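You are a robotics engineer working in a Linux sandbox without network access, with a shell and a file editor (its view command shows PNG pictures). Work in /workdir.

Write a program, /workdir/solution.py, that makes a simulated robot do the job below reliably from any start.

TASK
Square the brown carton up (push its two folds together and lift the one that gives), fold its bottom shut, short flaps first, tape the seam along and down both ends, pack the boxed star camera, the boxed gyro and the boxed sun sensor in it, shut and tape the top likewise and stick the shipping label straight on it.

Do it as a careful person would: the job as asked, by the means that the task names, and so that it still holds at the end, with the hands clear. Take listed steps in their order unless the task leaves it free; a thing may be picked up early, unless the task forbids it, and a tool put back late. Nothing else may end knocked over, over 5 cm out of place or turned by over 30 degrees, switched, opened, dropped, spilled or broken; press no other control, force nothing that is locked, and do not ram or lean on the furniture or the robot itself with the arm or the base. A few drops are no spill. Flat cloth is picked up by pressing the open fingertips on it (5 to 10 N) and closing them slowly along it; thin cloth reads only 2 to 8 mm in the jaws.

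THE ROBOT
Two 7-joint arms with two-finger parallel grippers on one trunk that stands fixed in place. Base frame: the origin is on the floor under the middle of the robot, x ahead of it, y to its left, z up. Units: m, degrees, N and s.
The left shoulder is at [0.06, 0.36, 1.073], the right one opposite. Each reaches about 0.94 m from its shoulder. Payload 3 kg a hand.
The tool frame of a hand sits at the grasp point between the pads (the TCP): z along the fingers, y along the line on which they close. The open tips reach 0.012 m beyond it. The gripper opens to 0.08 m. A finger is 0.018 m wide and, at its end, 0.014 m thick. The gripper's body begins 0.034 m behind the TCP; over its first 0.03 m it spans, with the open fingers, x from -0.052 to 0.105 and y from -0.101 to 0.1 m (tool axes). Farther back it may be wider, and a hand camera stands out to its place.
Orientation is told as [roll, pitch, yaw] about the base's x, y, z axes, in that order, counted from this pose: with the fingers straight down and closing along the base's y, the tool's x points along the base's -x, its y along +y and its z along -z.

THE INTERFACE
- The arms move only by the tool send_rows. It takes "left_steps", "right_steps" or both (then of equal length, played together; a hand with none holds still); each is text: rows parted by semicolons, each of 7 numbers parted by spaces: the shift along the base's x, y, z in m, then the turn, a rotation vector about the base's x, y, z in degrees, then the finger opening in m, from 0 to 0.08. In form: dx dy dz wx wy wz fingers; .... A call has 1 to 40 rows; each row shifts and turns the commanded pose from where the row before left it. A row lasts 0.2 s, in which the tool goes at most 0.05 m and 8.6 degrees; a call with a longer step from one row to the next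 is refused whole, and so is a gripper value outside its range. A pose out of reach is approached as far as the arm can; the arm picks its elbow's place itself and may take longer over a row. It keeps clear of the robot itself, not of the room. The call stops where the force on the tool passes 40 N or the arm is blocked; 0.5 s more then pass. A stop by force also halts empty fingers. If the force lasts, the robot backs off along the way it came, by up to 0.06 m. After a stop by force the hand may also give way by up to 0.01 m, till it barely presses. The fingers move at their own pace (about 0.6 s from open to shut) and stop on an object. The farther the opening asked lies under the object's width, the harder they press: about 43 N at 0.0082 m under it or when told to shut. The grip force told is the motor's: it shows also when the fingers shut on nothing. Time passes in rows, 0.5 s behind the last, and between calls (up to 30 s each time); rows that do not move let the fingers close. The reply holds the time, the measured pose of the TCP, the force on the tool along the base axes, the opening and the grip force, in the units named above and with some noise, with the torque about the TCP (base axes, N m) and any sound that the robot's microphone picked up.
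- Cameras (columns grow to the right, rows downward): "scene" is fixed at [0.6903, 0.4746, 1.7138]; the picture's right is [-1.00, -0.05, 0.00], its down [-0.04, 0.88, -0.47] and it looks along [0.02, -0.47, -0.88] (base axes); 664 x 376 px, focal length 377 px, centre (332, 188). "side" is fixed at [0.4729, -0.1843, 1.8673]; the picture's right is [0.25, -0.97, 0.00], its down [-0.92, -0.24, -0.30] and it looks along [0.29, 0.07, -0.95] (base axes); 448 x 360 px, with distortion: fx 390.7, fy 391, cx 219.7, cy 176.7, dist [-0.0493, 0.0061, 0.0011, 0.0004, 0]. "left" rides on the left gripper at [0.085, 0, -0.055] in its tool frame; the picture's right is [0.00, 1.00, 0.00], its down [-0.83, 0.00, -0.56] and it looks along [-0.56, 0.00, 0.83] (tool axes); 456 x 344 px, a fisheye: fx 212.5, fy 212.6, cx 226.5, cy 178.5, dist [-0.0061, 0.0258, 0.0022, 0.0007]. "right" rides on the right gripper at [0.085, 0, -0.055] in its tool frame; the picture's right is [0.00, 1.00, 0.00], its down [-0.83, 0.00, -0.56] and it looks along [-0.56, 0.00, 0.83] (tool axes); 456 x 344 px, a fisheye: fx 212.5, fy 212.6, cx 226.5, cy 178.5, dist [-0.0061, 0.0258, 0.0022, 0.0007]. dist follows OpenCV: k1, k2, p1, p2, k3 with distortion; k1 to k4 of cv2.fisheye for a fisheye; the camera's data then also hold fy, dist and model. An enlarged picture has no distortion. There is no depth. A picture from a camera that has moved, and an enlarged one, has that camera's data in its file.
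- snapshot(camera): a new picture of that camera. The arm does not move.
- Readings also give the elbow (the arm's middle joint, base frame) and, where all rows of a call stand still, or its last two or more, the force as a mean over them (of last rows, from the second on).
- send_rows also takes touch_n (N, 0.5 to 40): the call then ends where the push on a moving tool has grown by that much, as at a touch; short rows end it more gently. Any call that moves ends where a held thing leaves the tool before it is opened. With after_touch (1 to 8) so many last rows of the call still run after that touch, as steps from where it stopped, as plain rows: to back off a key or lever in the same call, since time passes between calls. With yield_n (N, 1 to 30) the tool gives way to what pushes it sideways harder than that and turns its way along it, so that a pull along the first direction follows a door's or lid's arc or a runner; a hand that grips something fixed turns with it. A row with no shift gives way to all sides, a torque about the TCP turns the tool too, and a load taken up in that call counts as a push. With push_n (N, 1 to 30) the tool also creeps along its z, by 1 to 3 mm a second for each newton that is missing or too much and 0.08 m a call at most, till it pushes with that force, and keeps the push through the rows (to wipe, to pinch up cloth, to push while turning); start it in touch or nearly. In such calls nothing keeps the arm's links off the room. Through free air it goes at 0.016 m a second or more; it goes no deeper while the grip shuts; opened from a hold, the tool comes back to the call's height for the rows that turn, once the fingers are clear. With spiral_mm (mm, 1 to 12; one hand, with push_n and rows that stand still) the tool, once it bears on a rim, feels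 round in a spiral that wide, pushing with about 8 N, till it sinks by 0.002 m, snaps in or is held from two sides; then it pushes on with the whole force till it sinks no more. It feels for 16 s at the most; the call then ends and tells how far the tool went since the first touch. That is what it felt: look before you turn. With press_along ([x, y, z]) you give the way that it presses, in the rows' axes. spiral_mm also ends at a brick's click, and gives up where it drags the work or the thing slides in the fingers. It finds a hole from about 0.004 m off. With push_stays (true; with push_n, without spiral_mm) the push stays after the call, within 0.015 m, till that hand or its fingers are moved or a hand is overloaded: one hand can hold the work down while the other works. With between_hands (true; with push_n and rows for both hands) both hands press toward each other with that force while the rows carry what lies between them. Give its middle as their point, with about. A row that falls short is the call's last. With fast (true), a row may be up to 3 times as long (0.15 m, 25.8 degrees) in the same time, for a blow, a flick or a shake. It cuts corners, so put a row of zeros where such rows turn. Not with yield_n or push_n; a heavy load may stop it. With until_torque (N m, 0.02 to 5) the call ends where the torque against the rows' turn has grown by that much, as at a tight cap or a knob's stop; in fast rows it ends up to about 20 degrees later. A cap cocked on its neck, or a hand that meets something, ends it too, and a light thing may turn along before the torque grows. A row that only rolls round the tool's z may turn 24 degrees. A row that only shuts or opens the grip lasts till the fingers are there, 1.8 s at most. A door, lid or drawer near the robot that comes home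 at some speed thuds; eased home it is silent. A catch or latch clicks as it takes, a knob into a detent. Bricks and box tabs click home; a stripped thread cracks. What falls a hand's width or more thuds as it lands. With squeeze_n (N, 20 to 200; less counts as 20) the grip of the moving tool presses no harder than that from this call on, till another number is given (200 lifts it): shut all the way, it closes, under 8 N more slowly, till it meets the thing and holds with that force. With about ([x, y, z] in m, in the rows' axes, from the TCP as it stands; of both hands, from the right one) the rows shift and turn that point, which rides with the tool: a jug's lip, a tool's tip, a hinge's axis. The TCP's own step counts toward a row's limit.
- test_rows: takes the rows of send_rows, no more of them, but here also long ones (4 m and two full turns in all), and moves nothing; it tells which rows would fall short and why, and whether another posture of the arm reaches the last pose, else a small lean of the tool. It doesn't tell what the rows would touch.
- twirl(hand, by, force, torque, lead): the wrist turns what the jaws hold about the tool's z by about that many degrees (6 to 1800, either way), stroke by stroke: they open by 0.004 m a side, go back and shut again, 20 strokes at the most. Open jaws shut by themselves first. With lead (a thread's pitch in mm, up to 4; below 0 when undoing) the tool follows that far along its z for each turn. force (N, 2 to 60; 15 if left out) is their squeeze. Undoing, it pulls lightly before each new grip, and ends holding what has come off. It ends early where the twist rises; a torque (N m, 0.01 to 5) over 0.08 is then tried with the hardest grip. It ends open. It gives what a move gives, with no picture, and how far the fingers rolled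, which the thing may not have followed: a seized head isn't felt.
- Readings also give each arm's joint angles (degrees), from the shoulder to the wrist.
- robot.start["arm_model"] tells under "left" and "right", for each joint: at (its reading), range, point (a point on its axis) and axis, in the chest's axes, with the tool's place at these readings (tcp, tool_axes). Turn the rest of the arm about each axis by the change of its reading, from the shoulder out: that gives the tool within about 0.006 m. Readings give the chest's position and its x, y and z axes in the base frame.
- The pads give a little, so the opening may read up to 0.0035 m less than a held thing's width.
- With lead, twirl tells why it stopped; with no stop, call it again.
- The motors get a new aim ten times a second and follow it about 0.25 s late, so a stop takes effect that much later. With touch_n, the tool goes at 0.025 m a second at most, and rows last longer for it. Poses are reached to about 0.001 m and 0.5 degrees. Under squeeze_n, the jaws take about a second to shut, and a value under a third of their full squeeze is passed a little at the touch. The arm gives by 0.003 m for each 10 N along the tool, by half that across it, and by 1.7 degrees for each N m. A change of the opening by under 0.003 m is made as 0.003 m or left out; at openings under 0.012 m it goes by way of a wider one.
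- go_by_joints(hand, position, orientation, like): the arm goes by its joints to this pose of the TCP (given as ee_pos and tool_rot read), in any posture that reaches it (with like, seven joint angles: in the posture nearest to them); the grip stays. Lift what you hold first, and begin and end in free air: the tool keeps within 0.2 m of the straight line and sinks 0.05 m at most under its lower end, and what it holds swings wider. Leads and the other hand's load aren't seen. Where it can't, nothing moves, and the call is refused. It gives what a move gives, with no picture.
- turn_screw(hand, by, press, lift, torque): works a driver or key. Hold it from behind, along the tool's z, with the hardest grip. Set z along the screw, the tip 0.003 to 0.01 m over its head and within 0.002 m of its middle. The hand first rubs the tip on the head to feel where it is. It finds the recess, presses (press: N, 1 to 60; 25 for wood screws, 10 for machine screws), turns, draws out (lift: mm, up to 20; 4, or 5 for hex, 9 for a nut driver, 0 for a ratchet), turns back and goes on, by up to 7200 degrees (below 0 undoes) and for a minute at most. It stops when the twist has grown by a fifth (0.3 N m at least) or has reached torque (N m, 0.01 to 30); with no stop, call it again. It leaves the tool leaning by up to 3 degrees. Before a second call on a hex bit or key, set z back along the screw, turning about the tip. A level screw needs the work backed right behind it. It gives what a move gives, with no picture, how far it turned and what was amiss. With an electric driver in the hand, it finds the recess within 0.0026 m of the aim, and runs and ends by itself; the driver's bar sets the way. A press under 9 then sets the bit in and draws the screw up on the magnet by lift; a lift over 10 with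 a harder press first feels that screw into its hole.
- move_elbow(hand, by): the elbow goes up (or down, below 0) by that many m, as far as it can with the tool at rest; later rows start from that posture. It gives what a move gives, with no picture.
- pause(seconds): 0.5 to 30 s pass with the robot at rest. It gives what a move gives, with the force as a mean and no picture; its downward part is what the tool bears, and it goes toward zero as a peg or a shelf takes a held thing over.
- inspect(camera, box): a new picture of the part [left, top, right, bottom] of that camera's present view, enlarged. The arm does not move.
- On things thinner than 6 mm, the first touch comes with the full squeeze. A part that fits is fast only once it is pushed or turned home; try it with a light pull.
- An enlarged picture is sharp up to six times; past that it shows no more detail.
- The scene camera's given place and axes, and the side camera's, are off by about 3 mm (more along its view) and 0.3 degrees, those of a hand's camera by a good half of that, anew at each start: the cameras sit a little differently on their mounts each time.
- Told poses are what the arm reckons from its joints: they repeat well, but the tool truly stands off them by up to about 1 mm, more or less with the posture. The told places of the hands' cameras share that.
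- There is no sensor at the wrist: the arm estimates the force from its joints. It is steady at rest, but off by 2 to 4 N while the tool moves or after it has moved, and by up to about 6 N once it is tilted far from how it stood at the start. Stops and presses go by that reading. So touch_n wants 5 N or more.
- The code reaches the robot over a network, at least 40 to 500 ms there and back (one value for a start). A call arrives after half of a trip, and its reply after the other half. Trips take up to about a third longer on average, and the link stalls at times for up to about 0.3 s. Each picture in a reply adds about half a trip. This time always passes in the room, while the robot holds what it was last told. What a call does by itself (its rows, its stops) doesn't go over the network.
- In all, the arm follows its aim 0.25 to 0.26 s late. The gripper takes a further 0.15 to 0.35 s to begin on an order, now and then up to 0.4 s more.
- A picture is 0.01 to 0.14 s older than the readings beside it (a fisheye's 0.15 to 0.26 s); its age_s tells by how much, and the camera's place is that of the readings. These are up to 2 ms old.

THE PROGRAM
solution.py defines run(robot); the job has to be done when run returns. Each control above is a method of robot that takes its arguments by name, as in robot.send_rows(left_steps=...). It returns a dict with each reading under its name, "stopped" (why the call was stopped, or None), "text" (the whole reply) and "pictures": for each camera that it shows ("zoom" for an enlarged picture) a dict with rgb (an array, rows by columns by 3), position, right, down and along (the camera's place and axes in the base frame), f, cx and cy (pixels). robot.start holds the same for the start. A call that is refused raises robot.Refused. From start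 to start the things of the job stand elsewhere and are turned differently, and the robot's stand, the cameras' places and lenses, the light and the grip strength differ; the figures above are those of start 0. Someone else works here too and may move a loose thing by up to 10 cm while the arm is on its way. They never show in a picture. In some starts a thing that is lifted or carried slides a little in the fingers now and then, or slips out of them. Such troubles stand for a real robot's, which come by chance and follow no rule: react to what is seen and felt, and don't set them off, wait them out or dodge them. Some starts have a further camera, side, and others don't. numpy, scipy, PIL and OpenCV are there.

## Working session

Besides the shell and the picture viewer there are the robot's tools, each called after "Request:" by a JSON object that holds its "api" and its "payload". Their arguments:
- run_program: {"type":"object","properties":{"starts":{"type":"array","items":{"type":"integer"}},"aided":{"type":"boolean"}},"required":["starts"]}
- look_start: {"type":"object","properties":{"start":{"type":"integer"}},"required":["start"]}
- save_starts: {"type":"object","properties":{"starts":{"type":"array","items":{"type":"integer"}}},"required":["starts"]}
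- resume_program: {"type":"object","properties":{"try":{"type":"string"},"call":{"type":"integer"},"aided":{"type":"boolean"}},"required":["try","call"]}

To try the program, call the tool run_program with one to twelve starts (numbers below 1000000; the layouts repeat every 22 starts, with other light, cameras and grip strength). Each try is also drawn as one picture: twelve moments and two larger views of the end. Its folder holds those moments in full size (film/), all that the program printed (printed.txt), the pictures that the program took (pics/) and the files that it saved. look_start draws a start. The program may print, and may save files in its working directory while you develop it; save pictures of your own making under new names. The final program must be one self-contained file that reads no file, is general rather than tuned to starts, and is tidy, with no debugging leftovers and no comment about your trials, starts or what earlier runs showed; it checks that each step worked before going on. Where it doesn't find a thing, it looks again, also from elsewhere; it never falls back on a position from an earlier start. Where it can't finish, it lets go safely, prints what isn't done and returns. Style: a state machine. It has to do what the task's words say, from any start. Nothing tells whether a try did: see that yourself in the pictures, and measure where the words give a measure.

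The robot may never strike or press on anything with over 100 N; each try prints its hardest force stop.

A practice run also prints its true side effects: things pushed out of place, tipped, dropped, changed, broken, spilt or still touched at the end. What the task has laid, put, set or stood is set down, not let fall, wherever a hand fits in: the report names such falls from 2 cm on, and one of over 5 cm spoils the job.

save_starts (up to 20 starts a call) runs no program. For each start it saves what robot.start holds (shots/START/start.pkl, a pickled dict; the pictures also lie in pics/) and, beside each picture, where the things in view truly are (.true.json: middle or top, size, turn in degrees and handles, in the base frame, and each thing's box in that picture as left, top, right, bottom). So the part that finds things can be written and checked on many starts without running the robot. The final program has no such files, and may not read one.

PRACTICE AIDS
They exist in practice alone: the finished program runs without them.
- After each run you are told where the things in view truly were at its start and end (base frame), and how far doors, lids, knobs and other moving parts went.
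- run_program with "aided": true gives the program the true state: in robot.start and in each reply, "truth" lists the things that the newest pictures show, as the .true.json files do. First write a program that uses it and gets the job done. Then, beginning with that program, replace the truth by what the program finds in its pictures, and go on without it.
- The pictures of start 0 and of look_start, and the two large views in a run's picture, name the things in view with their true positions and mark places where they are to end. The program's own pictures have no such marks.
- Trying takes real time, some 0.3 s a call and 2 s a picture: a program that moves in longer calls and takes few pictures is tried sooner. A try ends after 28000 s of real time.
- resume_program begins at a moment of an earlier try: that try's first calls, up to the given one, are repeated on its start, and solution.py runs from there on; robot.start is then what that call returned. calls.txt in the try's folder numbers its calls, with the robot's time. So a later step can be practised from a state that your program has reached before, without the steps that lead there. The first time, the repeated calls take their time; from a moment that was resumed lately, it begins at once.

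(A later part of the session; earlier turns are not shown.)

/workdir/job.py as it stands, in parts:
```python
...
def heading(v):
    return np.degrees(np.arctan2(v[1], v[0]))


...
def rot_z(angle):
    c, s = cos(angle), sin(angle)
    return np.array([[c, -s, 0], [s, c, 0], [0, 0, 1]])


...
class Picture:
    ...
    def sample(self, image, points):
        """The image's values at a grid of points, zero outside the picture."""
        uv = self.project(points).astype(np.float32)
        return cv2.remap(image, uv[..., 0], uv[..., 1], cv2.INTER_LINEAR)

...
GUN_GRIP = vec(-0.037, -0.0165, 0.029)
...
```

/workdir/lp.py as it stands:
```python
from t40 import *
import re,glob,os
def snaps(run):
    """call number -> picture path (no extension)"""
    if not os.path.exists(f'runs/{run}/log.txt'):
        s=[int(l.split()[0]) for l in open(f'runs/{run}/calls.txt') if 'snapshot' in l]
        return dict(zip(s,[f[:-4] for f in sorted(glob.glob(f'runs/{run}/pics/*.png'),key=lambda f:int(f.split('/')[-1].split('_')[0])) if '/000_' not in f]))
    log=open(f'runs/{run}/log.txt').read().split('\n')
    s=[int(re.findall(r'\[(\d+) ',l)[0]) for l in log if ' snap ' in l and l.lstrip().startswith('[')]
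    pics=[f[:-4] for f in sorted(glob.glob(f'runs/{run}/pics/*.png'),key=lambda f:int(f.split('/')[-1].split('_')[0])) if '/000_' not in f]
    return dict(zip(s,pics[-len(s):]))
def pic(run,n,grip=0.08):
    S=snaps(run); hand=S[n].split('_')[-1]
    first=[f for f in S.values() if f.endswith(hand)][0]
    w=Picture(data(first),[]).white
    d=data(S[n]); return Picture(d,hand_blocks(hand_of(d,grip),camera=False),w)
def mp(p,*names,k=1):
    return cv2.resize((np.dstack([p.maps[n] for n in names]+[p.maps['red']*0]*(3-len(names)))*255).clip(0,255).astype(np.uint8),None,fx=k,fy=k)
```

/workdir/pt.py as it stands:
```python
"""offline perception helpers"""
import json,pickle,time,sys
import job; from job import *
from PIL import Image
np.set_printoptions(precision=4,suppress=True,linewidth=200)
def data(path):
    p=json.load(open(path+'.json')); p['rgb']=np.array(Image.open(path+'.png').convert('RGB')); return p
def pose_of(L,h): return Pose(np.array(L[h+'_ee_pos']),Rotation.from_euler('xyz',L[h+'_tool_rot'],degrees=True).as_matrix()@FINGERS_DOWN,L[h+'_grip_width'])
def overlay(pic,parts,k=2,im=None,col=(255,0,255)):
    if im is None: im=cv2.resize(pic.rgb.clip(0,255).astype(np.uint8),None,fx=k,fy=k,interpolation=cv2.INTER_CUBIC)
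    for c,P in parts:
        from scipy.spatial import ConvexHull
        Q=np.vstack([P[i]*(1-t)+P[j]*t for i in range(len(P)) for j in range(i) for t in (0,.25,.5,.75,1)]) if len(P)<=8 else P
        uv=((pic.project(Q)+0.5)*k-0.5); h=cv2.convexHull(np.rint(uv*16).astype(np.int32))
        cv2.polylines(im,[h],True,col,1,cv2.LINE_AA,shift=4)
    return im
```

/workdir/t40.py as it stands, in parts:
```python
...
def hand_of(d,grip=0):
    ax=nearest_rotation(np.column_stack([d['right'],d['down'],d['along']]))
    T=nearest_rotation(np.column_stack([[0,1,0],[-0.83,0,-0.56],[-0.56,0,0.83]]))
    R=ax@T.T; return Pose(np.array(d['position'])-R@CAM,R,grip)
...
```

```bash
cd /workdir && cat src/3_things.py
```

```text
# ---------------------------------------------------------------- the things on the table

Box = namedtuple("Box", "colour size")
BOXES = {"gyro": Box("blue", vec(0.075, 0.052, 0.04)), "sun sensor": Box("yellow", vec(0.07, 0.045, 0.032)),
         "star camera": Box("green", vec(0.095, 0.052, 0.042))}
HALF_LENGTH, HALF_WIDTH, CARD, FLAP = 0.11, 0.075, 0.0035, 0.075
HALF_TUBE = 0.1265
RIM = {"bottom": TABLE + 0.1735, "top": TABLE + 0.0995}
FEEDER_TOP, LABEL_HEIGHT = TABLE + 0.075, RIM["top"] + 0.006
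LABEL_THIRD, LABEL_HALF_WIDTH = 0.038, 0.038
GUN_HUB = vec(0.036, 0.0085, 0)
FLAT, ON_SIDE, ON_END = range(3)
UPSIDE_DOWN, ON_ROLL = 1, 2
GUN_STANCES = [(np.eye(3), 0.028), (rot_x(180), 0.028),
               (rot_x(-90) @ rot_z(-20.9), 0.049), (rot_x(90) @ rot_z(6.4), 0.045)]
LOOSE_THINGS = ("tape gun", "label feeder", *BOXES)
CIRCLE = np.array([vec(cos(a), sin(a), 0) for a in range(0, 360, 15)])


def placed(x, height=TABLE):
    """Origin and axes of a thing whose parameters begin with x, y and turn."""
    return vec(x[0], x[1], height), rot_z(x[2])


def box_place(x, y, turn, stance=FLAT, height=TABLE):
    """Parameters of a box that stands level at this height. The last two are its pitch and roll."""
    return vec(x, y, turn, stance, height, 0, 0)


def is_propped(x):
    return np.any(x[4:] != (TABLE, 0, 0))


def box_size(name, x):
    """Length, width and height of the box as it lies."""
    return BOXES[name].size[[[0, 1, 2], [0, 2, 1], [1, 2, 0]][int(x[3])]]


def box_blocks(name, x):
    half = box_size(name, x) / 2
    middle, M = placed(x, x[4] + half[2])
    return [Block(middle, M @ rot_y(x[5]) @ rot_x(x[6]), half)]


def box_shape(name, x):
    return [(BOXES[name].colour, corners(box_blocks(name, x)[0]))]


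def gun_frame(x):
    """Origin and axes of the gun, which has its nose toward x and its side plate at z = 0. x: middle, turn, stance."""
    stance, height = GUN_STANCES[int(x[3])]
    middle, M = placed(x, TABLE + height)
    return middle - M @ stance @ UP * 0.028, M @ stance


def gun_blocks(x):
    return [block(*gun_frame(x), *span) for span in (
        ((-0.153, -0.028, 0.013), (-0.026, -0.006, 0.045)), ((-0.002, -0.046, 0), (0.074, 0.063, 0.056)),
        ((-0.018, -0.03, 0), (0.09, 0.047, 0.056)), ((-0.04, -0.063, 0), (0.154, -0.005, 0.056)))]


def gun_blade(x):
    return [block(*gun_frame(x), (0.11, -0.063, 0), (0.154, -0.025, 0.056))]


def prism(frame, outline, *heights):
    return frame[0] + np.vstack([outline + UP * z for z in heights]) @ frame[1].T


def gun_shape(x):
    frame = gun_frame(x)
    return [("red", corners(gun_blocks(x)[0])), (None, prism(frame, GUN_HUB + CIRCLE * 0.054, 0.005, 0.053)),
            ("red", prism(frame, GUN_HUB + CIRCLE * 0.037, 0.056))]


def fallen_gun_shape(x):
    frame, (handle, (_, roll), hub) = gun_frame(x), gun_shape(x)
    plate = np.array([(-0.038, 0.026, 0), (0.065, 0.024, 0), (0.148, -0.048, 0), (0.14, -0.054, 0),
                      (-0.038, -0.028, 0)])
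    tape = np.array([(0.083, 0.035, 0), (0.131, -0.055, 0)])
    return Solid([handle, hub, ("card", roll), ("red", prism(frame, GUN_HUB + CIRCLE * 0.037, 0.004)),
                  (None, prism(frame, plate, -0.002)), ("card", prism(frame, tape, 0.005, 0.053)),
                  ("card", prism(frame, vec(0.141, -0.049, 0) + CIRCLE[::3] * 0.012, 0.005, 0.053))])


def label_corners(origin, M):
    """The flat label, with its barcode end toward -x of these axes."""
    half = vec(1.5 * LABEL_THIRD, LABEL_HALF_WIDTH, 0)
    return corners(block(origin, M, -half, half))


def feeder_blocks(x):
    return [block(*placed(x), (-0.03, -0.06, 0), (0.085, 0.06, 0.074)),
            block(*placed(x), (-0.057, -0.038, 0.07), (0, 0.038, 0.075))]


def feeder_shape(x):
    label = placed(x, FEEDER_TOP)
    return [("dark", corners(feeder_blocks(x)[0])), (None, label_corners(*label)),
            ("red", corners(block(*label, (-0.0115, -0.0335, 0), (0.0045, 0.0335, 0))))]


def leaflet_plane(x):
    origin, M = placed(x, TABLE + 0.133)
    return origin, M @ rot_y(36)


def leaflet_blocks(x):
    return [block(*leaflet_plane(x), (-0.005, -0.21, -0.165), (0.01, 0.21, 0.165))]


def leaflet_shape(x):
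    return [("card", corners(block(*leaflet_plane(x), (0, low, -0.148), (0, high, -0.078))))
            for low, high in ((0.06, 0.145), (-0.153, -0.052))]


def tube_ring(x):
    """The four folds of the carton lying on a long wall (middle x[:2]), opened from flat by the angle x[3]."""
    origin, M = placed(x)
    half = M[:, 1] * (HALF_LENGTH + CARD * sin(x[3]))
    rise = 2 * HALF_WIDTH * (UP * sin(x[3]) - M[:, 1] * cos(x[3])) + UP * 2 * CARD
    return np.array([origin - half, origin + half, origin + half + rise, origin - half + rise])


def tube_shape(x):
    ring, along = tube_ring(x), rot_z(x[2])[:, 0] * HALF_TUBE
    return [("card", np.vstack([ring[[i - 1, i]] + along, ring[[i - 1, i]] - along])) for i in range(4)]


def tube_blocks(x):
    origin, M = placed(x)
    ring = (tube_ring(x) - origin) @ M
    return [block(origin, M, ring.min(0) - (HALF_TUBE, 0, 0), ring.max(0) + (HALF_TUBE, 0, 0))]


def on_end_blocks(x):
    """The carton standing on a short wall (walls' middle x[:2]), its open end toward -x of its axes."""
    side = HALF_WIDTH + CARD
    return [block(*placed(x), (-HALF_TUBE, -side, 0), (0.058, side, 2 * (HALF_LENGTH + CARD)))]


def on_end_shape(x):
    return [("card", corners(on_end_blocks(x)[0]))]


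def standing_shape(end, x):
    """The carton with this end up. x: middle, turn, shear, and how far the short and the long flaps lean in.

    The seam runs along y of its axes; of each pair of flaps, the one on the positive side comes first.
    """
    rim, M = placed(x, RIM[end])
    seam, across = M[:, 1], rot_z(x[2] + x[3])[:, 0]
    ring = np.array([i * (HALF_LENGTH + CARD) * seam + j * (HALF_WIDTH + CARD) * across
                     for i in (-1, 1) for j in (-1, 1)])
    parts = [np.vstack([ring + rim + UP * CARD, ring + placed(x)[0]])]
    for lean, side in zip(x[4:6], (1, -1)):
        edge = rim + side * (HALF_LENGTH + CARD / 2) * seam + np.outer((-1, 1), across * HALF_WIDTH)
        parts.append(np.vstack([edge, edge + FLAP * (UP * cos(lean) - side * seam * sin(lean))]))
    for lean, side in zip(x[6:8], (1, -1)):
        edge = rim + UP * CARD + side * (HALF_WIDTH + CARD / 2) * across + np.outer((-1, 1), seam * HALF_LENGTH)
        parts.append(np.vstack([edge, edge + FLAP * (UP * cos(lean) - side * M[:, 0] * sin(lean))]))
    return [("card", points) for points in parts]


def standing_blocks(end, x):
    origin, M = placed(x)
    parts = [(points - origin) @ M for _, points in standing_shape(end, x)]
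    return [block(origin, M, points.min(0), points.max(0)) for points in parts]


def label_on(x):
    """Where the label lies on the shut carton. Its place and turn on the top follow the carton's own parameters."""
    middle, M = placed(x)
    return vec(*(middle + M[:, :2] @ x[8:10])[:2], x[2] - 90 + x[10])


def labelled_shape(x):
    return standing_shape("top", x) + [("paper", label_corners(*placed(label_on(x), LABEL_HEIGHT)))]


Model = namedtuple("Model", "shape blocks steps stiffness", defaults=[1])
MODELS = {"tape gun": Model(gun_shape, gun_blocks, (0.01, 0.01, 6, 0)),
          "label feeder": Model(feeder_shape, feeder_blocks, (0.008, 0.008, 8)),
          "leaflet": Model(leaflet_shape, leaflet_blocks, (0.01, 0.02, 5)),
          **{name: Model(partial(box_shape, name), partial(box_blocks, name), (0.01, 0.01, 15, 0, 0, 0, 0))
             for name in BOXES},
          "flat": Model(tube_shape, tube_blocks, (0.015, 0.015, 6, 0)),
          "lying": Model(tube_shape, tube_blocks, (0.01, 0.01, 4, 8)),
          "on end": Model(on_end_shape, on_end_blocks, (0.01, 0.01, 4)),
          **{end: Model(partial(standing_shape, end), partial(standing_blocks, end),
                        (0.008, 0.008, 4, 2, 12, 12, 12, 12), vec(1, 1, 1, 1, 35, 35, 35, 35)) for end in RIM},
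          "labelled": Model(labelled_shape, partial(standing_blocks, "top"),
                            (0.008, 0.008, 4, 2, 0, 0, 0, 0, 0.01, 0.01, 6))}


def spots_in(pictures, hidden, colour, height, *areas):
    return distinct([spot for p in pictures for spot in p.spots(colour, height, *areas, hidden=hidden)[:3]])


def first_guesses(name, pictures, hidden):
    """For each place where the thing's colour shows, some parameters to start a fit from."""
    spots = partial(spots_in, pictures, hidden)
    if name in BOXES:
        colour, size = BOXES[name]
        return [[box_place(*spot, turn) for turn in (0, 45, 90, 135)] for spot in spots(colour, size[2] * 0.8, 6e-4)]
    if name == "tape gun":
        return [[(*(spot - rot_z(turn)[:2] @ GUN_HUB), turn, FLAT) for turn in range(-180, 180, 30)]
                for spot in spots("red", 0.05, 2.5e-3)]
    if name == "label feeder":
        return [[(*spot, turn) for turn in range(-180, 180, 45)]
                for spot in spots("red", FEEDER_TOP - TABLE, 3e-4, 2e-3)]
    if name == "leaflet":
        return [[(*(spot + (0.067, side)), 0)] for spot in spots("card", 0.04, 2e-3, 0.012) for side in (0.1, -0.1)]
    return [[(*(spot + 0.075 * rot_z(turn)[:2, 1]), turn, 2) for turn in (0, -30, 30)]
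            for spot in spots("card", 0.01, 0.03)]


def find(name, pictures, hidden=(), decoys=(), near=None):
    """Parameters of the thing, or of the carton in this form, from a fit near a place or anywhere; None if unseen."""
    groups = first_guesses(name, pictures, hidden) if near is None else [near]
    shape, _, steps, stiffness = MODELS[name]
    fits = [fit(pictures, shape, guesses, steps, hidden, decoys, stiffness) for guesses in groups]
    if name == "leaflet":
        return best_fit([f for f in fits if f.x[0] > 0.9 and abs(f.x[2]) < 40], 0.5, 0.2)
    if name == "flat" and near is not None:
        return best_fit(fits, 0.9, 0.3)
    return best_fit(fits, 0.7 if name in LOOSE_THINGS else 0.85 if name == "labelled" else 0.9)


def is_near(x, near):
    return near is None or np.linalg.norm(x[:2] - near[:2]) < 0.15


def find_fallen_box(name, pictures, hidden, decoys, others, stances, near):
    """Parameters of a box in any of these stances, on the table or propped on one of the others; None if unseen."""
    def fitted(guesses, steps):
        found = fit(pictures, MODELS[name].shape, guesses, steps, hidden, decoys)
        # On its side a box has nearly its flat outline, and it comes to lie so far less often.
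        return found._replace(seen=found.seen * 0.88) if found.x[3] == ON_SIDE else found

    def can_rest(x):
        points = skin(box_blocks(name, x), 0.008)
        return clearance(points, others) < 0.01 and points[:, 2].min() > TABLE - 0.008 and np.abs(x[5:]).max() < 50

    props = [vec(0, 0, 0, 0, 0.045, 0, 0)] + [vec(0, 0, 0, 0, 0.02, *tilt) for tilt in 25 * CIRCLE[::6, :2]]
    level = [fitted([box_place(*guess[:3], stance) for guess in group], MODELS[name].steps)
             for group in first_guesses(name, pictures, decoys) if is_near(group[0], near) for stance in stances]
    propped = [fitted(f.x + props, (0.01, 0.01, 15, 0, 0.01, 12, 12))
               for f in level if clearance(skin(box_blocks(name, f.x)), others) < 0.05]
    propped = [f for f in propped if can_rest(f.x) and f.match > max(other.match for other in level) + 0.08]
    return best_fit(propped or level, 0.55, 0.3)


def find_fallen_gun(pictures, hidden, decoys, near):
    """Parameters of the gun in whatever stance it lies; None if unseen."""
    rolls = spots_in(pictures, [*hidden, *decoys], "card", 0.05, 1e-3, 0.03)
    reds = spots_in(pictures, hidden, "red", 0.03, 3e-4)
    turns = [(roll, heading(roll - red)) for roll in rolls for red in reds if 0.05 < np.linalg.norm(roll - red) < 0.25]
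    starts = [vec(*(roll - rot_z(turn)[:2, 0] * 0.05), turn, stance)
              for roll, turn in turns[:6] for stance in range(len(GUN_STANCES))]
    return best_fit([fit(pictures, fallen_gun_shape, x + np.outer((-25, 0, 25), (0, 0, 1, 0)), MODELS["tape gun"].steps,
                         hidden, decoys) for x in starts if is_near(x, near)], 0.55, 0.3)


def lies_at(name, x, picture):
    """Whether the picture from the hand that grips a thing shows it in this place."""
    if name in BOXES:
        seen = fit([picture], MODELS[name].shape, [x], MODELS[name].steps)
        return seen.match > 0.7 and np.linalg.norm(seen.x[:2] - x[:2]) < 0.012
    origin, M = placed(x)
    handle, beyond_it = picture.sample(picture.maps["red"], origin + np.array(
        [[M @ (along, across, 0.045) for across in np.linspace(-0.022, -0.012, 9)] for along in (-0.055, 0)])).mean(1)
    return handle > 0.5 > beyond_it


def distinct(spots, apart=0.04):
    kept = []
    for spot in spots:
        if all(np.linalg.norm(spot - other) > apart for other in kept):
            kept.append(spot)
    return kept


def best_fit(fits, match, seen=0.4):
    """Parameters of the best of the fits that lie on the table and explain the pictures well enough, or None."""
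    good = [f for f in fits if f.x[0] > TABLE_FRONT and f.match > match and f.seen > seen]
    return max(good, key=lambda f: f.match * f.seen).x if good else None


def table_reach(picture, side, hidden):
    """How far the table reaches to this side: up to the first long, straight step into the dark."""
    grid = table_grid(0.54, 0.86, 0.36, 0.84, 0.004) * (1, side, 1)
    shade = np.log(picture.sample(picture.rgb, grid).sum(2) + 10)
    shade = np.ma.masked_where(hits(picture.eye, grid, picture.hidden + hidden), shade)
    steps = shade[4:] - shade[:-4]
    edge = (np.ma.median(steps, axis=1).filled(0) < -0.18) & (steps.count(axis=1) > 12)
    return abs(grid[2 + np.argmax(edge), 0, 1])


def taped_shares(pictures, top, M):
    """How much of the far end, the seam and the near end looks taped: warmer than card, or redder where it shines."""
    across, seam = M[:, 0], M[:, 1]
    strips = np.r_[-0.056:-0.04:0.003, 0.041:0.057:0.003], np.r_[-0.012:0:0.002], np.r_[0.002:0.014:0.002]
    ends = [(top + seam * side * (HALF_LENGTH + CARD) - np.outer(np.linspace(0.01, 0.04, 12), UP), seam * side)
            for side in (-1, 1)]
    shares = []
    for line, normal in (ends[0], (top + np.outer(np.linspace(-0.1, 0.1, 40), seam), UP), ends[1]):
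        taped = np.zeros(len(line), bool)
        facing = [unit(p.eye - line[0]) @ normal for p in pictures]
        for p, how_much in zip(pictures, facing):
            if how_much > 0.7 * max(facing):
                beside, one_half, other_half = (
                    p.sample(p.maps["tapelike"], line + across * strip[:, None, None]).mean(0) for strip in strips)
                taped |= np.any(np.minimum(one_half, other_half) > beside + 1, axis=1)
        shares.append(taped.mean())
    return shares
```

View /workdir/v/a.png

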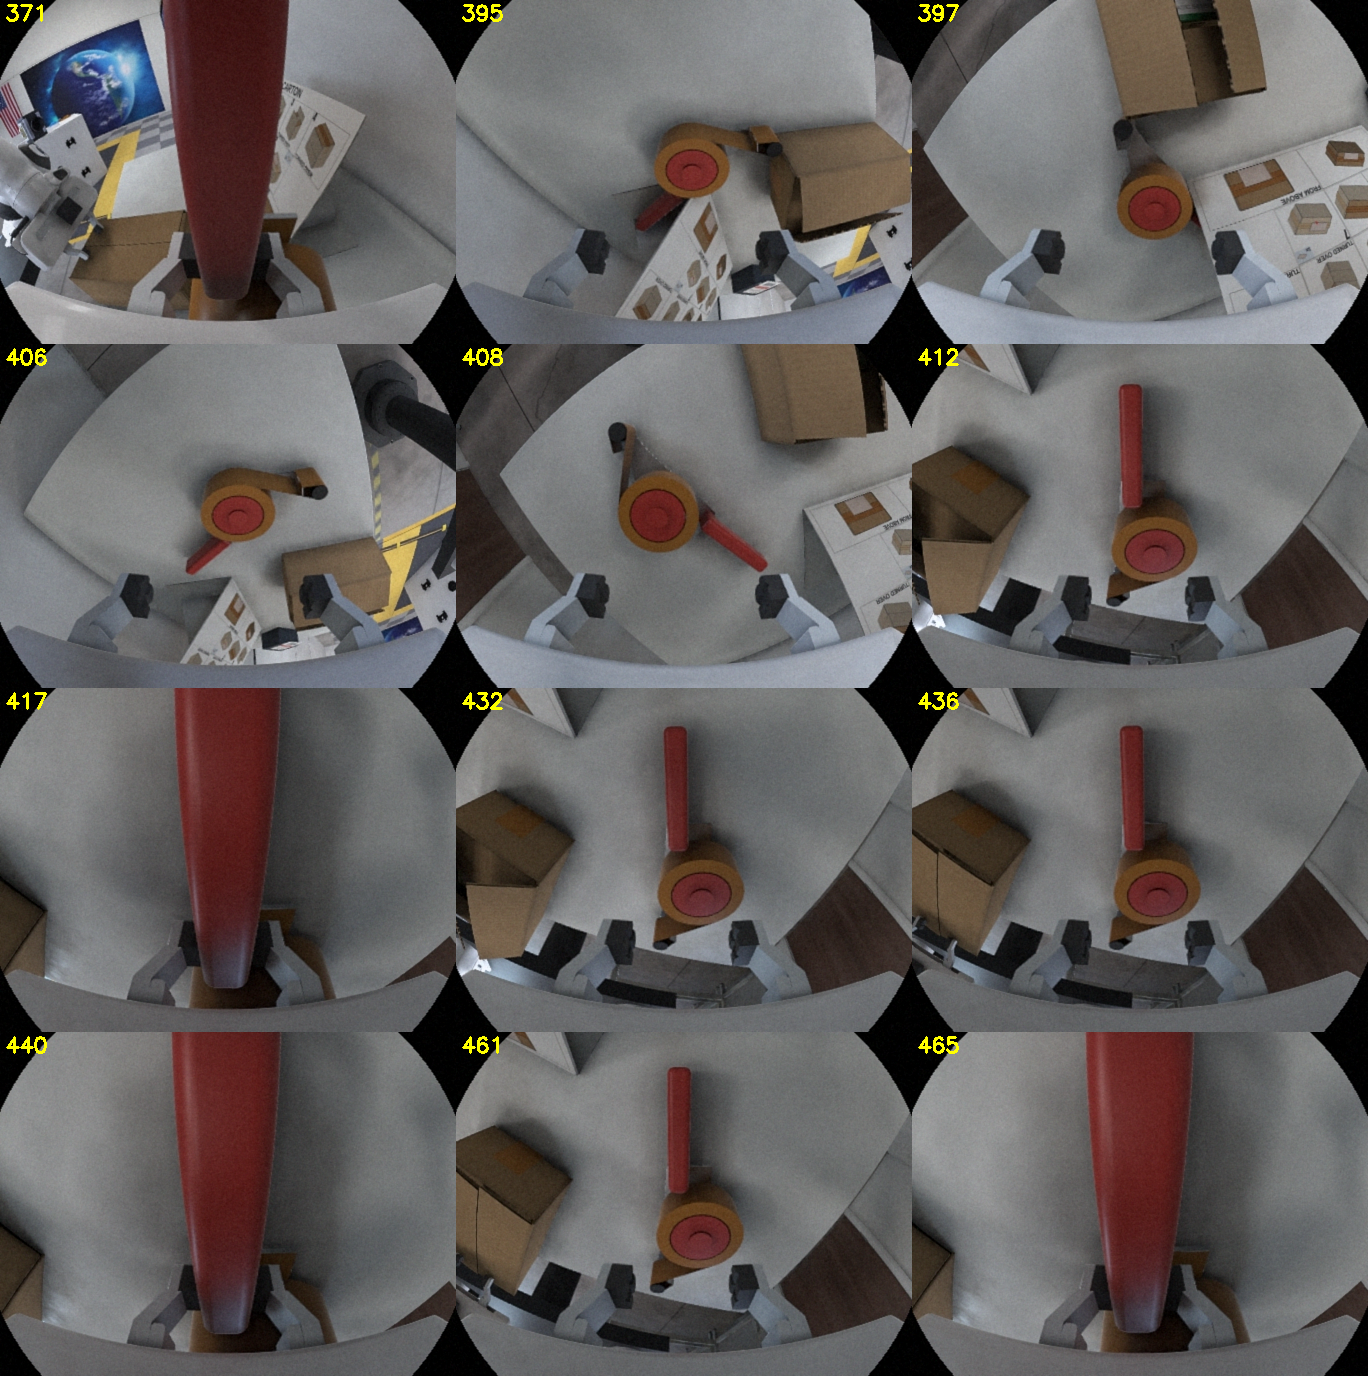

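```bash
cd /workdir && sed -n 1,260p src/2_vision.py
```

```text
# ---------------------------------------------------------------- seeing

BOX_COLOURS = ("green", "yellow", "blue")


def ramp(x, middle, width):
    return np.clip((x - middle) / width + 0.5, 0, 1)


class Picture:
    """One picture of a hand camera, with a map from 0 to 1 for each colour of interest."""

    def __init__(self, data, hidden, white=None):
        self.rgb = cv2.GaussianBlur(np.asarray(data["rgb"], np.float32), (0, 0), 0.6)
        self.eye = np.array(data["position"], float)
        self.axes = nearest_rotation(np.column_stack([data["right"], data["down"], data["along"]]))
        self.focal, self.centre = vec(data["f"], data.get("fy", data["f"])), vec(data["cx"], data["cy"])
        self.fisheye = data.get("model") == "fisheye"
        self.dist = np.array(data["dist"], float) if data.get("dist") is not None else np.zeros(5)
        self.hidden = hidden
        self.white = self.table_colour() if white is None else white
        self.maps = self.colour_maps()

    def project(self, points):
        """Pixel places of points, with the pixels' middles at whole numbers."""
        x, y, z = np.moveaxis((points - self.eye) @ self.axes, -1, 0)
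        k, r = self.dist, np.hypot(x, y) + 1e-12
        if self.fisheye:
            t = np.arctan2(r, z)
            scale = t * (1 + k[0] * t ** 2 + k[1] * t ** 4 + k[2] * t ** 6 + k[3] * t ** 8) / r
        else:
            z = z.clip(1e-3)
            scale = (1 + k[0] * (r / z) ** 2 + k[1] * (r / z) ** 4) / z
        return np.stack([x * scale, y * scale], -1) * self.focal + self.centre - 0.5

    def sample(self, image, points):
        """The image's values at a grid of points, zero outside the picture."""
        uv = self.project(points).astype(np.float32)
        return cv2.remap(image, uv[..., 0], uv[..., 1], cv2.INTER_LINEAR)

    def table_colour(self):
        colours = self.sample(self.rgb, table_grid(0.55, 0.88, -0.55, 0.55, 0.01)).reshape(-1, 3)
        plain = (colours.max(1) > 60) & (colours.min(1) > 0.7 * colours.max(1))
        return np.median(colours[plain], axis=0)

    def colour_maps(self):
        r, g, b = np.moveaxis((self.rgb + 2) / (self.white + 2), -1, 0)
        greenness, warmth = (2 * g - r - b) / (r + g + b), (r - b) / (r + b)
        lit = (self.rgb.max(2) > 12).astype(np.float32)
        maps = {"red": ramp(-greenness, 0.135, 0.1) * (warmth > 0.08),
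                "green": ramp(greenness, 0.11, 0.08) * (g > r) * (g > b),
                "yellow": ramp(greenness, 0.075, 0.05) * (r >= g) * (warmth > 0.12),
                "blue": ramp(-warmth, 0.21, 0.1) * (b > g)}
        vivid = cv2.dilate(np.max(list(maps.values()), axis=0).astype(np.float32), np.ones((3, 3)))
        maps["card"] = ramp(warmth, 0.12, 0.08) * (1 - vivid)
        maps["dark"] = ramp(-(r + g + b) / 3, -0.62, 0.2) * ramp(-warmth, -0.03, 0.06) * (1 - vivid)
        maps["paper"] = 1 - ramp(warmth, 0.11, 0.08) * (1 - maps["red"])
        maps = {name: (m * lit).astype(np.float32) for name, m in maps.items()}
        for name in BOX_COLOURS:
            maps[name] = filled(maps[name])
        maps["vivid"] = np.max([maps[name] for name in ("red", *BOX_COLOURS)], axis=0)
        maps["lit"] = cv2.erode(lit, np.ones((5, 5)))
        maps["tapelike"] = np.dstack([warmth / 0.03, -greenness / 0.015]).astype(np.float32)
        return maps

    def spots(self, colour, height, least_area, most_area=1.0, hidden=()):
        """Places of the colour's patches over the table, taken to lie at this height, the largest first."""
        step = 0.004
        grid = table_grid(0.46, 1.1, -0.72, 0.66, step) + UP * height
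        patches = (self.sample(self.maps[colour], grid) > 0.5) & ~hits(self.eye, grid, [*self.hidden, *hidden])
        _, _, stats, middles = cv2.connectedComponentsWithStats(patches.astype(np.uint8))
        areas = stats[1:, cv2.CC_STAT_AREA] * step ** 2
        return [grid[int(middles[1 + i, 1]), int(middles[1 + i, 0]), :2] for i in np.argsort(-areas)
                if least_area <= areas[i] <= most_area]


def table_grid(x0, x1, y0, y1, step):
    x, y = np.meshgrid(np.arange(x0, x1, step), np.arange(y0, y1, step))
    return np.stack([x, y, np.full_like(x, TABLE)], -1)


def filled(colour_map):
    """The map with each patch filled out to its convex outline, so that a box's white sticker counts too."""
    patches = cv2.morphologyEx((colour_map > 0.5).astype(np.uint8), cv2.MORPH_CLOSE, np.ones((3, 3)))
    inside = np.zeros_like(patches)
    for outline in cv2.findContours(patches, cv2.RETR_EXTERNAL, cv2.CHAIN_APPROX_SIMPLE)[0]:
        cv2.fillConvexPoly(inside, cv2.convexHull(outline), 1)
    return np.maximum(colour_map, cv2.erode(inside, np.ones((3, 3))))


def hits(eye, points, blocks, margin=0.003):
    """Whether the rays from the eye through the points meet any of the blocks."""
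    hit = np.zeros(points.shape[:-1], bool)
    rays = (points - eye).astype(np.float32)
    for b in blocks:
        origin, per = (eye - b.centre) @ b.R, 1 / (rays @ b.R.astype(np.float32) + 1e-9)
        middle, span = -origin.astype(np.float32) * per, (b.half + margin).astype(np.float32) * np.abs(per)
        enter, leave = middle - span, middle + span
        enter = np.maximum(np.maximum(enter[..., 0], enter[..., 1]), enter[..., 2])
        hit |= np.minimum(np.minimum(leave[..., 0], leave[..., 1]), leave[..., 2]) > np.maximum(enter, 0)
    return hit


class Solid(list):
    """Parts of a thing that may be seen from any side, and so are painted from the farthest to the nearest."""


class Window:
    """The part of a picture round a thing, as a pinhole view that scores outlines drawn into it.

    A pixel scores +1 for a colour that it has, -1 for one that it lacks, and 0 where something else is in the way.
    Where a decoy stands, the colour is no sign of the thing; a box's colour shows even in front of what may hide it.
    """

    SIZE = 240

    def __init__(self, picture, middle, radius, colours, hidden, decoys):
        distance = np.linalg.norm(middle - picture.eye)
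        self.eye, self.axes = picture.eye, axes_from((middle - picture.eye) / distance, picture.axes[:, 1] + 1e-3)
        reach = min(radius / np.sqrt(max(distance ** 2 - radius ** 2, 1e-6)), 1.5)
        self.focal = self.SIZE / 2 / reach
        self.pixel = distance / self.focal
        u, v = np.meshgrid(*[np.arange(self.SIZE) - self.SIZE / 2] * 2)
        points = self.eye + np.stack([u, v, np.full_like(u, self.focal)], -1) @ self.axes.T * self.pixel

        def covered(blocks):
            coarse = hits(self.eye, points[::2, ::2], blocks).astype(np.uint8)
            return cv2.resize(cv2.dilate(coarse, np.ones((2, 2))), u.shape, interpolation=cv2.INTER_NEAREST) > 0

        known = (picture.sample(picture.maps["lit"], points) > 0.9) & ~covered(picture.hidden)
        vivid, behind, decoy = picture.sample(picture.maps["vivid"], points), covered(hidden), covered(decoys)
        self.scores = {}
        for colour in colours:
            has = picture.sample(picture.maps[colour], points)
            score = (2 * has - 1) * known * (1 - (vivid - has).clip(0))
            score[behind] = score[behind].clip(0) * (colour in BOX_COLOURS)
            score[decoy] = score[decoy].clip(None, 0)
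            self.scores[colour] = cv2.GaussianBlur(score.astype(np.float32), (0, 0), 1.0)

    def masks(self, parts):
        """Where each colour shows when the convex parts are painted in their order."""
        if isinstance(parts, Solid):
            parts = sorted(parts, key=lambda part: -np.linalg.norm(part[1].mean(0) - self.eye))
        seen = (np.vstack([points for _, points in parts]) - self.eye) @ self.axes
        uv = (seen[:, :2] / seen[:, 2:].clip(0.01) * self.focal + self.SIZE / 2).clip(-2000, 2000)
        uv, first = np.rint(uv * 16).astype(np.int32), 0
        canvas, numbers = np.zeros((self.SIZE, self.SIZE), np.uint8), {c: i + 1 for i, c in enumerate(self.scores)}
        for colour, points in parts:
            cv2.fillConvexPoly(canvas, cv2.convexHull(uv[first:first + len(points)]), numbers.get(colour, 0), shift=4)
            first += len(points)
        return {colour: canvas == number for colour, number in numbers.items()}

    def score(self, parts):
        return sum(self.scores[c][mask].sum() for c, mask in self.masks(parts).items()) * self.pixel ** 2

    def agreement(self, parts):
        """Areas that agree with the outline, that disagree in and just round it, and of the whole outline."""
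        right = wrong = whole = 0
        for colour, mask in self.masks(parts).items():
            score = self.scores[colour]
            around = (cv2.dilate(mask.astype(np.uint8), np.ones((21, 21))) > 0) & ~mask
            right += score[mask].clip(0).sum()
            wrong += score[around].clip(0).sum() - score[mask].clip(None, 0).sum()
            whole += mask.sum()
        return vec(right, wrong, whole) * self.pixel ** 2


Fit = namedtuple("Fit", "x match seen")


def climb(value, x, steps, halvings):
    """Pattern search for the greatest value near x."""
    x, steps = np.array(x, float), np.array(steps, float)
    best = value(x)
    for _ in range(halvings):
        for _ in range(12):
            before = x
            for move in np.diag(steps)[steps > 0]:
                for trial in (x + move, x - move):
                    if (v := value(trial)) > best:
                        x, best = trial, v
                        break
            if x is before:
                break
            if (v := value(2 * x - before)) > best:
                x, best = 2 * x - before, v
        steps = steps / 2
    return best, x


def fit(pictures, shape, guesses, steps, hidden=(), decoys=(), stiffness=1):
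    """The parameters with which shape(x), a list of coloured convex parts, best explains the pictures.

    The stiffer a parameter, the more evidence it takes to move it from the first guess.
    """
    def windows(xs, margin):
        parts = [part for x in xs for part in shape(x)]
        points = np.vstack([p for _, p in parts])
        middle = (points.min(0) + points.max(0)) / 2
        radius = np.linalg.norm(points - middle, axis=1).max() + margin
        colours = sorted({c for c, _ in parts if c})
        return [Window(p, middle, radius, colours, list(hidden), list(decoys)) for p in pictures]

    def valuer(views, guess):
        expected = np.where(np.greater(stiffness, 1), guesses[0], guess)

        def value(x):
            parts = shape(x)
            doubt = 3e-6 * (np.abs(x - expected) * stiffness / steps.clip(1e-9)).sum()
            return sum(w.score(parts) for w in views) - doubt
        return value

    guesses, steps = np.array(guesses, float), np.array(steps, float)
    views = windows(guesses, 0.04)
    x = max((climb(valuer(views, g), g, steps, 3) for g in guesses), key=lambda found: found[0])[1]
    views = windows([x], 0.015)
    x = climb(valuer(views, x), x, steps / 4, 5)[1]
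    areas = np.array([w.agreement(shape(x)) for w in views])
    right, wrong, _ = areas.sum(0)
    return Fit(x, right / (right + wrong + 1e-9), (areas[:, 0] / (areas[:, 2] + 1e-9)).max())


class Outline:
    """The edge of a held thing's colour as the hand's camera saw it at the grip, to tell how it has slipped since."""

    STEPS = vec(0.004, 0.004, 4)
    STIFFNESS = vec(0.17, 0.17, 0.03)

    def __init__(self, picture, pose, colour, part):
        self.colour = colour
        self.tool = Pose((pose.p - picture.eye) @ picture.axes, picture.axes.T @ pose.R, 0)
        points = skin([part._replace(half=part.half + 0.003)], 0.0015)
        depths = self.depths(picture, self.edges(picture), points)
        on_edge = np.abs(depths) < 0.8
        self.points, self.gripped = (points[on_edge] - pose.p) @ pose.R, depths[on_edge]

    def edges(self, picture):
        """How many pixels deep each pixel lies in the colour, below zero outside it."""
        inside = (picture.maps[self.colour] > 0.5).astype(np.uint8)
        return cv2.distanceTransform(inside, cv2.DIST_L2, 5) - cv2.distanceTransform(1 - inside, cv2.DIST_L2, 5)

    @staticmethod
    def depths(picture, edges, points):
        lit, depths = (picture.sample(image, points[None])[0] for image in (picture.maps["lit"], edges))
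        return np.where((lit > 0.99) & ~hits(picture.eye, points, picture.hidden, 0.002), depths, np.nan)

    def slip(self, picture):
        """The thing's shift along the tool's x and z and its turn between the pads; None if it is not seen there."""
        edges = self.edges(picture)
        pose = Pose(picture.eye + picture.axes @ self.tool.p, picture.axes @ self.tool.R, 0)

        def value(slip):
            held = slipped(pose, slip)
            errors = self.depths(picture, edges, held.p + self.points @ held.R.T) - self.gripped
            return -np.nan_to_num(np.log1p(errors ** 2), nan=1.5).mean() - np.abs(slip / self.STEPS) @ self.STIFFNESS

        guesses = itertools.product((0,), (0, -0.006, 0.006), (0, -6, 6, -15, 15))
        best, slip = max((climb(value, guess, self.STEPS, 6) for guess in guesses), key=lambda found: found[0])
        return slip if best > -2.4 else None
```

```bash
cd /workdir && cat t40.py | head -40; cat > t89.py <<'E'
from lp import *
import sys
def grips(run):
    S=snaps(run); out=[]
    for n,f in S.items():
        if not f.endswith('right'): continue
        d=data(f); P=hand_of(d,0.022)
        if abs(P.p[2]-0.769)<0.004 and P.R[2,2]<-0.99: out.append((n,P))
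    return out
for run in sys.argv[1:]:
    for n,P in grips(run):
        p=pic(run,n,0.022)
        M=rot_z(heading(-P.R[:,0])); origin=P.p-M@GUN_GRIP
        A=(-0.095,-0.085,-0.075,-0.065,-0.055,-0.045,-0.035,-0.015,0)
        pts=origin+np.array([[M@(a,c,0.045) for c in np.linspace(-0.022,-0.012,9)] for a in A])
        print(run,n,round(heading(M[:,0])),'red',p.sample(p.maps['red'],pts).mean(1).round(1),'card',p.sample(p.maps['card'],pts).mean(1).round(1)[-4:])
E
python3 t89.py $(cd runs; ls -d 082_* 078_*) 2>&1 | awk '{k=$1; c[k]++; if (c[k]<=2 || $1 ~ /662/) print}' | cut -c1-150
```

```text
from pt import *
CAM=np.array([0.085,0,-0.055]); 
def hand_of(d,grip=0):
    ax=nearest_rotation(np.column_stack([d['right'],d['down'],d['along']]))
    T=nearest_rotation(np.column_stack([[0,1,0],[-0.83,0,-0.56],[-0.56,0,0.83]]))
    R=ax@T.T; return Pose(np.array(d['position'])-R@CAM,R,grip)
if __name__=='__main__':
    D='runs/049_start0/pics/'
    n,j=None,None
    w=Picture(data(D+'571_left'),[]).white
    d=data(D+'562_left'); pose=hand_of(d); print(pose.p)
    p=Picture(d,hand_blocks(pose,camera=False),w)
    shape=partial(held_label_shape,pose)
    t=time.time(); f=fit([p],shape,[(0,0,a,20,48) for a in (0,-15,15)],(0.004,0.004,4,4,4)); print(f,time.time()-t)
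    ims=[overlay(p,shape(f.x))]
    P=[Picture(data(D+k),hand_blocks(hand_of(data(D+k),0.08),camera=False)) for k in ('571_left','572_right')]
    x=np.r_[0.647,-0.026,72,2,90,90,90,90,LABEL_PLACE]
    t=time.time(); f=fit(P,labelled_shape,[x],MODELS['labelled'].steps); print(f,label_on(f.x),time.time()-t)
    ims+=[overlay(q,labelled_shape(f.x)) for q in P]
    Image.fromarray(np.hstack(ims[:2])).save('v/a.png')
078_start440 36 -7 red [1. 1. 1. 1. 1. 1. 1. 0. 0.] card [0. 0. 1. 1.]
078_start440 105 0 red [1. 1. 1. 1. 1. 1. 1. 0. 0.] card [0. 0. 1. 1.]
078_start443 23 3 red [1.  1.  1.  1.  1.  1.  0.9 0.  0. ] card [0. 0. 1. 1.]
078_start443 92 0 red [1. 1. 1. 1. 1. 1. 1. 0. 0.] card [0. 0. 1. 1.]
078_start444 23 9 red [1. 1. 1. 1. 1. 1. 1. 0. 0.] card [0. 0. 1. 1.]
078_start444 92 1 red [1. 1. 1. 1. 1. 1. 1. 0. 0.] card [0. 0. 1. 1.]
078_start445 36 6 red [1. 1. 1. 1. 1. 1. 1. 0. 0.] card [0. 0. 1. 1.]
078_start445 105 1 red [1. 1. 1. 1. 1. 1. 1. 0. 0.] card [0. 0. 1. 1.]
078_start446 28 6 red [1. 1. 1. 1. 1. 1. 1. 0. 0.] card [0.  0.  1.  0.4]
078_start446 98 0 red [1. 1. 1. 1. 1. 1. 1. 0. 0.] card [0.  0.  1.  0.7]
078_start448 23 17 red [1. 1. 1. 1. 1. 1. 1. 0. 0.] card [0. 0. 1. 1.]
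078_start448 92 0 red [1. 1. 1. 1. 1. 1. 1. 0. 0.] card [0. 0. 1. 1.]
078_start449 49 0 red [1. 1. 1. 1. 1. 1. 1. 0. 0.] card [0. 0. 1. 1.]
078_start449 118 1 red [1. 1. 1. 1. 1. 1. 1. 0. 0.] card [0. 0. 1. 1.]
078_start451 54 6 red [1. 1. 1. 1. 1. 1. 1. 0. 0.] card [0. 0. 1. 1.]
078_start451 125 1 red [1.  1.  1.  1.  1.  1.  0.9 0.  0. ] card [0. 0. 1. 1.]
078_start452 36 5 red [1. 1. 1. 1. 1. 1. 1. 0. 0.] card [0. 0. 1. 1.]
078_start452 104 0 red [1. 1. 1. 1. 1. 1. 1. 0. 0.] card [0. 0. 1. 1.]
078_start453 23 12 red [1. 1. 1. 1. 1. 1. 1. 0. 0.] card [0. 0. 1. 1.]
078_start453 92 1 red [1. 1. 1. 1. 1. 1. 1. 0. 0.] card [0. 0. 1. 1.]
078_start454 36 -10 red [1.  1.  1.  1.  1.  1.  0.9 0.  0. ] card [0.  0.  1.  0.7]
078_start454 103 1 red [1.  1.  1.  1.  1.  1.  0.9 0.  0. ] card [0.  0.  1.  0.9]
078_start456 36 10 red [1.  1.  1.  1.  1.  1.  0.9 0.  0. ] card [0. 0. 1. 0.]
078_start456 105 1 red [1. 1. 1. 1. 1. 1. 1. 0. 0.] card [0. 0. 1. 0.]
082_start661 10 5 red [1. 1. 1. 1. 1. 1. 1. 0. 0.] card [0. 0. 1. 1.]
082_start661 79 1 red [1. 1. 1. 1. 1. 1. 1. 0. 0.] card [0. 0. 1. 1.]
082_start662 23 9 red [1.  1.  1.  1.  1.  1.  0.9 0.  0. ] card [0.  0.  1.  0.1]
082_start662 92 0 red [1. 1. 1. 1. 1. 1. 1. 0. 0.] card [0.  0.  1.  0.4]
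082_start662 368 0 red [1. 1. 1. 1. 1. 1. 1. 0. 0.] card [0.  0.  1.  0.3]
082_start662 417 -158 red [1.  1.  1.  0.8 0.1 0.1 0.1 0.1 0. ] card [0.  0.  0.9 0.9]
082_start662 440 -158 red [1.  1.  1.  0.9 0.2 0.  0.  0.  0. ] card [0.  0.  0.8 0.7]
082_start662 465 -158 red [1.  1.  1.  1.  0.2 0.  0.  0.  0. ] card [0.  0.  0.9 0.4]
082_start662 489 -156 red [1.  1.  1.  0.9 0.1 0.1 0.  0.  0. ] card [0.  0.  0.9 0.7]
082_start662 513 -156 red [1.  1.  1.  1.  0.1 0.  0.  0.  0. ] card [0.  0.  0.9 0.7]
082_start662 537 -156 red [1.  1.  1.  1.  0.2 0.  0.  0.1 0. ] card [0.  0.  0.8 0.4]
082_start662 561 -156 red [1.  1.  1.  1.  0.1 0.  0.  0.  0. ] card [0.  0.  0.8 0.8]
082_start667 23 28 red [1. 1. 1. 1. 1. 1. 1. 0. 0.] card [0. 0. 1. 1.]
082_start667 49 23 red [1. 1. 1. 1. 1. 1. 1. 0. 0.] card [0. 0. 1. 1.]
082_start670 62 6 red [1. 1. 1. 1. 1. 1. 1. 0. 0.] card [0. 0. 1. 1.]
082_start670 130 0 red [1.  1.  1.  1.  1.  1.  0.9 0.  0. ] card [0. 0. 1. 1.]
082_start673 62 12 red [1.  1.  1.  1.  1.  1.  0.9 0.  0. ] card [0. 0. 1. 1.]
082_start673 131 1 red [1. 1. 1. 1. 1. 1. 1. 0. 0.] card [0. 0. 1. 1.]
082_start674 36 -9 red [1. 1. 1. 1. 1. 1. 1. 0. 0.] card [0. 0. 1. 0.]
082_start674 103 -8 red [1. 1. 1. 1. 1. 1. 1. 0. 0.] card [0. 0. 1. 0.]
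082_start675 91 -12 red [1. 1. 1. 1. 1. 1. 1. 0. 0.] card [0. 0. 1. 1.]
082_start675 264 -12 red [1. 1. 1. 1. 1. 1. 1. 0. 0.] card [0. 0. 1. 1.]
082_start677 93 -2 red [1. 1. 1. 1. 1. 1. 1. 0. 0.] card [0. 0. 1. 1.]
082_start677 272 0 red [1. 1. 1. 1. 1. 1. 1. 0. 0.] card [0. 0. 1. 1.]
082_start678 36 5 red [1.  1.  1.  1.  1.  1.  0.9 0.  0. ] card [0. 0. 1. 0.]
082_start678 106 0 red [1.  1.  1.  1.  1.  1.  0.3 0.  0. ] card [0.  0.2 1.  0. ]
082_start679 49 -3 red [1. 1. 1. 1. 1. 1. 1. 0. 0.] card [0. 0. 1. 1.]
082_start679 117 0 red [1. 1. 1. 1. 1. 1. 1. 0. 0.] card [0. 0. 1. 1.]
082_start680 28 12 red [1. 1. 1. 1. 1. 1. 1. 0. 0.] card [0. 0. 1. 1.]
082_start680 98 1 red [1.  1.  1.  1.  1.  1.  0.9 0.  0. ] card [0.  0.  0.9 0.9]
082_start681 23 21 red [1. 1. 1. 1. 1. 1. 1. 0. 0.] card [0. 0. 1. 1.]
082_start681 91 1 red [1. 1. 1. 1. 1. 1. 1. 0. 0.] card [0. 0. 1. 1.]
```

```bash
cd /workdir && python3 - <<'E'
from lp import *
run='082_start674'; S=snaps(run)
T={int(l.split()[0]):l.split()[1] for l in open(f'runs/{run}/calls.txt') if l[0].isdigit()}
for n,f in S.items():
    if n>270:
        P=hand_of(data(f)); print(n,T[n],f.split('_')[-1],P.p.round(3),end=' | ')
E
grep -c . runs/082_start674/calls.txt; head -5 runs/082_start674/calls.txt
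```

```text
273 530.2 left [0.586 0.166 1.14 ] | 274 530.4 right [ 0.587 -0.262  1.14 ] | 283 550.4 left [0.54  0.213 1.139] | 284 550.6 right [ 0.538 -0.213  1.141] | 287 556.9 left [0.554 0.317 0.864] | 291 562.7 left [0.553 0.317 0.774] | 299 577.2 left [ 0.611 -0.002  0.975] | 306 592.8 right [ 0.594 -0.001  0.962] | 308 596.3 left [0.539 0.211 1.14 ] | 309 596.5 right [ 0.538 -0.215  1.141] | 312 604.8 right [ 0.58  -0.45   0.857] | 316 610.2 right [ 0.579 -0.448  0.767] | 324 625.1 right [ 0.591 -0.001  0.975] | 326 628.5 left [0.542 0.211 1.139] | 327 628.7 right [ 0.542 -0.215  1.139] | 330 635.4 right [ 0.764 -0.545  0.866] | 334 640.9 right [ 0.764 -0.547  0.778] | 342 655.6 right [ 0.635 -0.003  0.976] | 344 659.5 left [0.538 0.211 1.14 ] | 345 659.7 right [ 0.538 -0.216  1.141] | 352 679.2 left [0.54  0.211 1.138] | 353 679.4 right [ 0.538 -0.216  1.14 ] | 362 699.8 left [0.558 0.183 1.14 ] | 363 700.0 right [ 0.558 -0.244  1.14 ] | 370 719.4 left [0.561 0.184 1.139] | 371 719.6 right [ 0.56  -0.243  1.14 ] | 373 723.1 right [ 0.779 -0.387  0.93 ] | 378 733.4 right [ 0.779 -0.387  0.93 ] | 382 739.3 right [ 0.752 -0.385  0.77 ] | 385 747.3 right [ 0.8   -0.253  1.006] | 404 786.9 right [ 0.753 -0.386  0.816] | 411 800.0 left [0.561 0.184 1.139] | 412 800.2 right [ 0.56  -0.242  1.141] | 414 803.6 left [0.669 0.27  1.1  ] | 415 803.8 right [ 0.67  -0.22   1.101] | 422 823.4 left [0.558 0.183 1.139] | 423 823.6 right [ 0.556 -0.244  1.14 ] | 425 826.9 right [ 0.8   -0.385  0.93 ] | 430 837.0 right [ 0.8   -0.384  0.929] | 434 843.1 right [ 0.779 -0.388  0.77 ] | 437 851.2 right [ 0.799 -0.25   1.006] | 464 909.1 right [ 0.714 -0.356  0.815] | 473 926.8 left [0.471 0.108 0.993] | 474 927.0 right [ 0.746 -0.185  0.959] | 478 934.9 left [0.558 0.185 1.14 ] | 479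 935.1 right [ 0.558 -0.243  1.141] | 482 941.3 left [0.701 0.288 0.961] | 493 968.7 left [ 0.586 -0.047  0.89 ] | 494 968.9 right [ 0.699 -0.125  0.931] | 502 983.6 left [0.559 0.187 1.14 ] | 503 983.8 right [ 0.56  -0.242  1.14 ] | 516 1008.9 left [0.56  0.182 1.14 ] | 517 1009.1 right [ 0.56  -0.243  1.141] | 523
1 1.8 s send_rows
2 2.2 s snapshot
3 2.4 s snapshot
4 7.5 s send_rows
5 9.8 s send_rows
```

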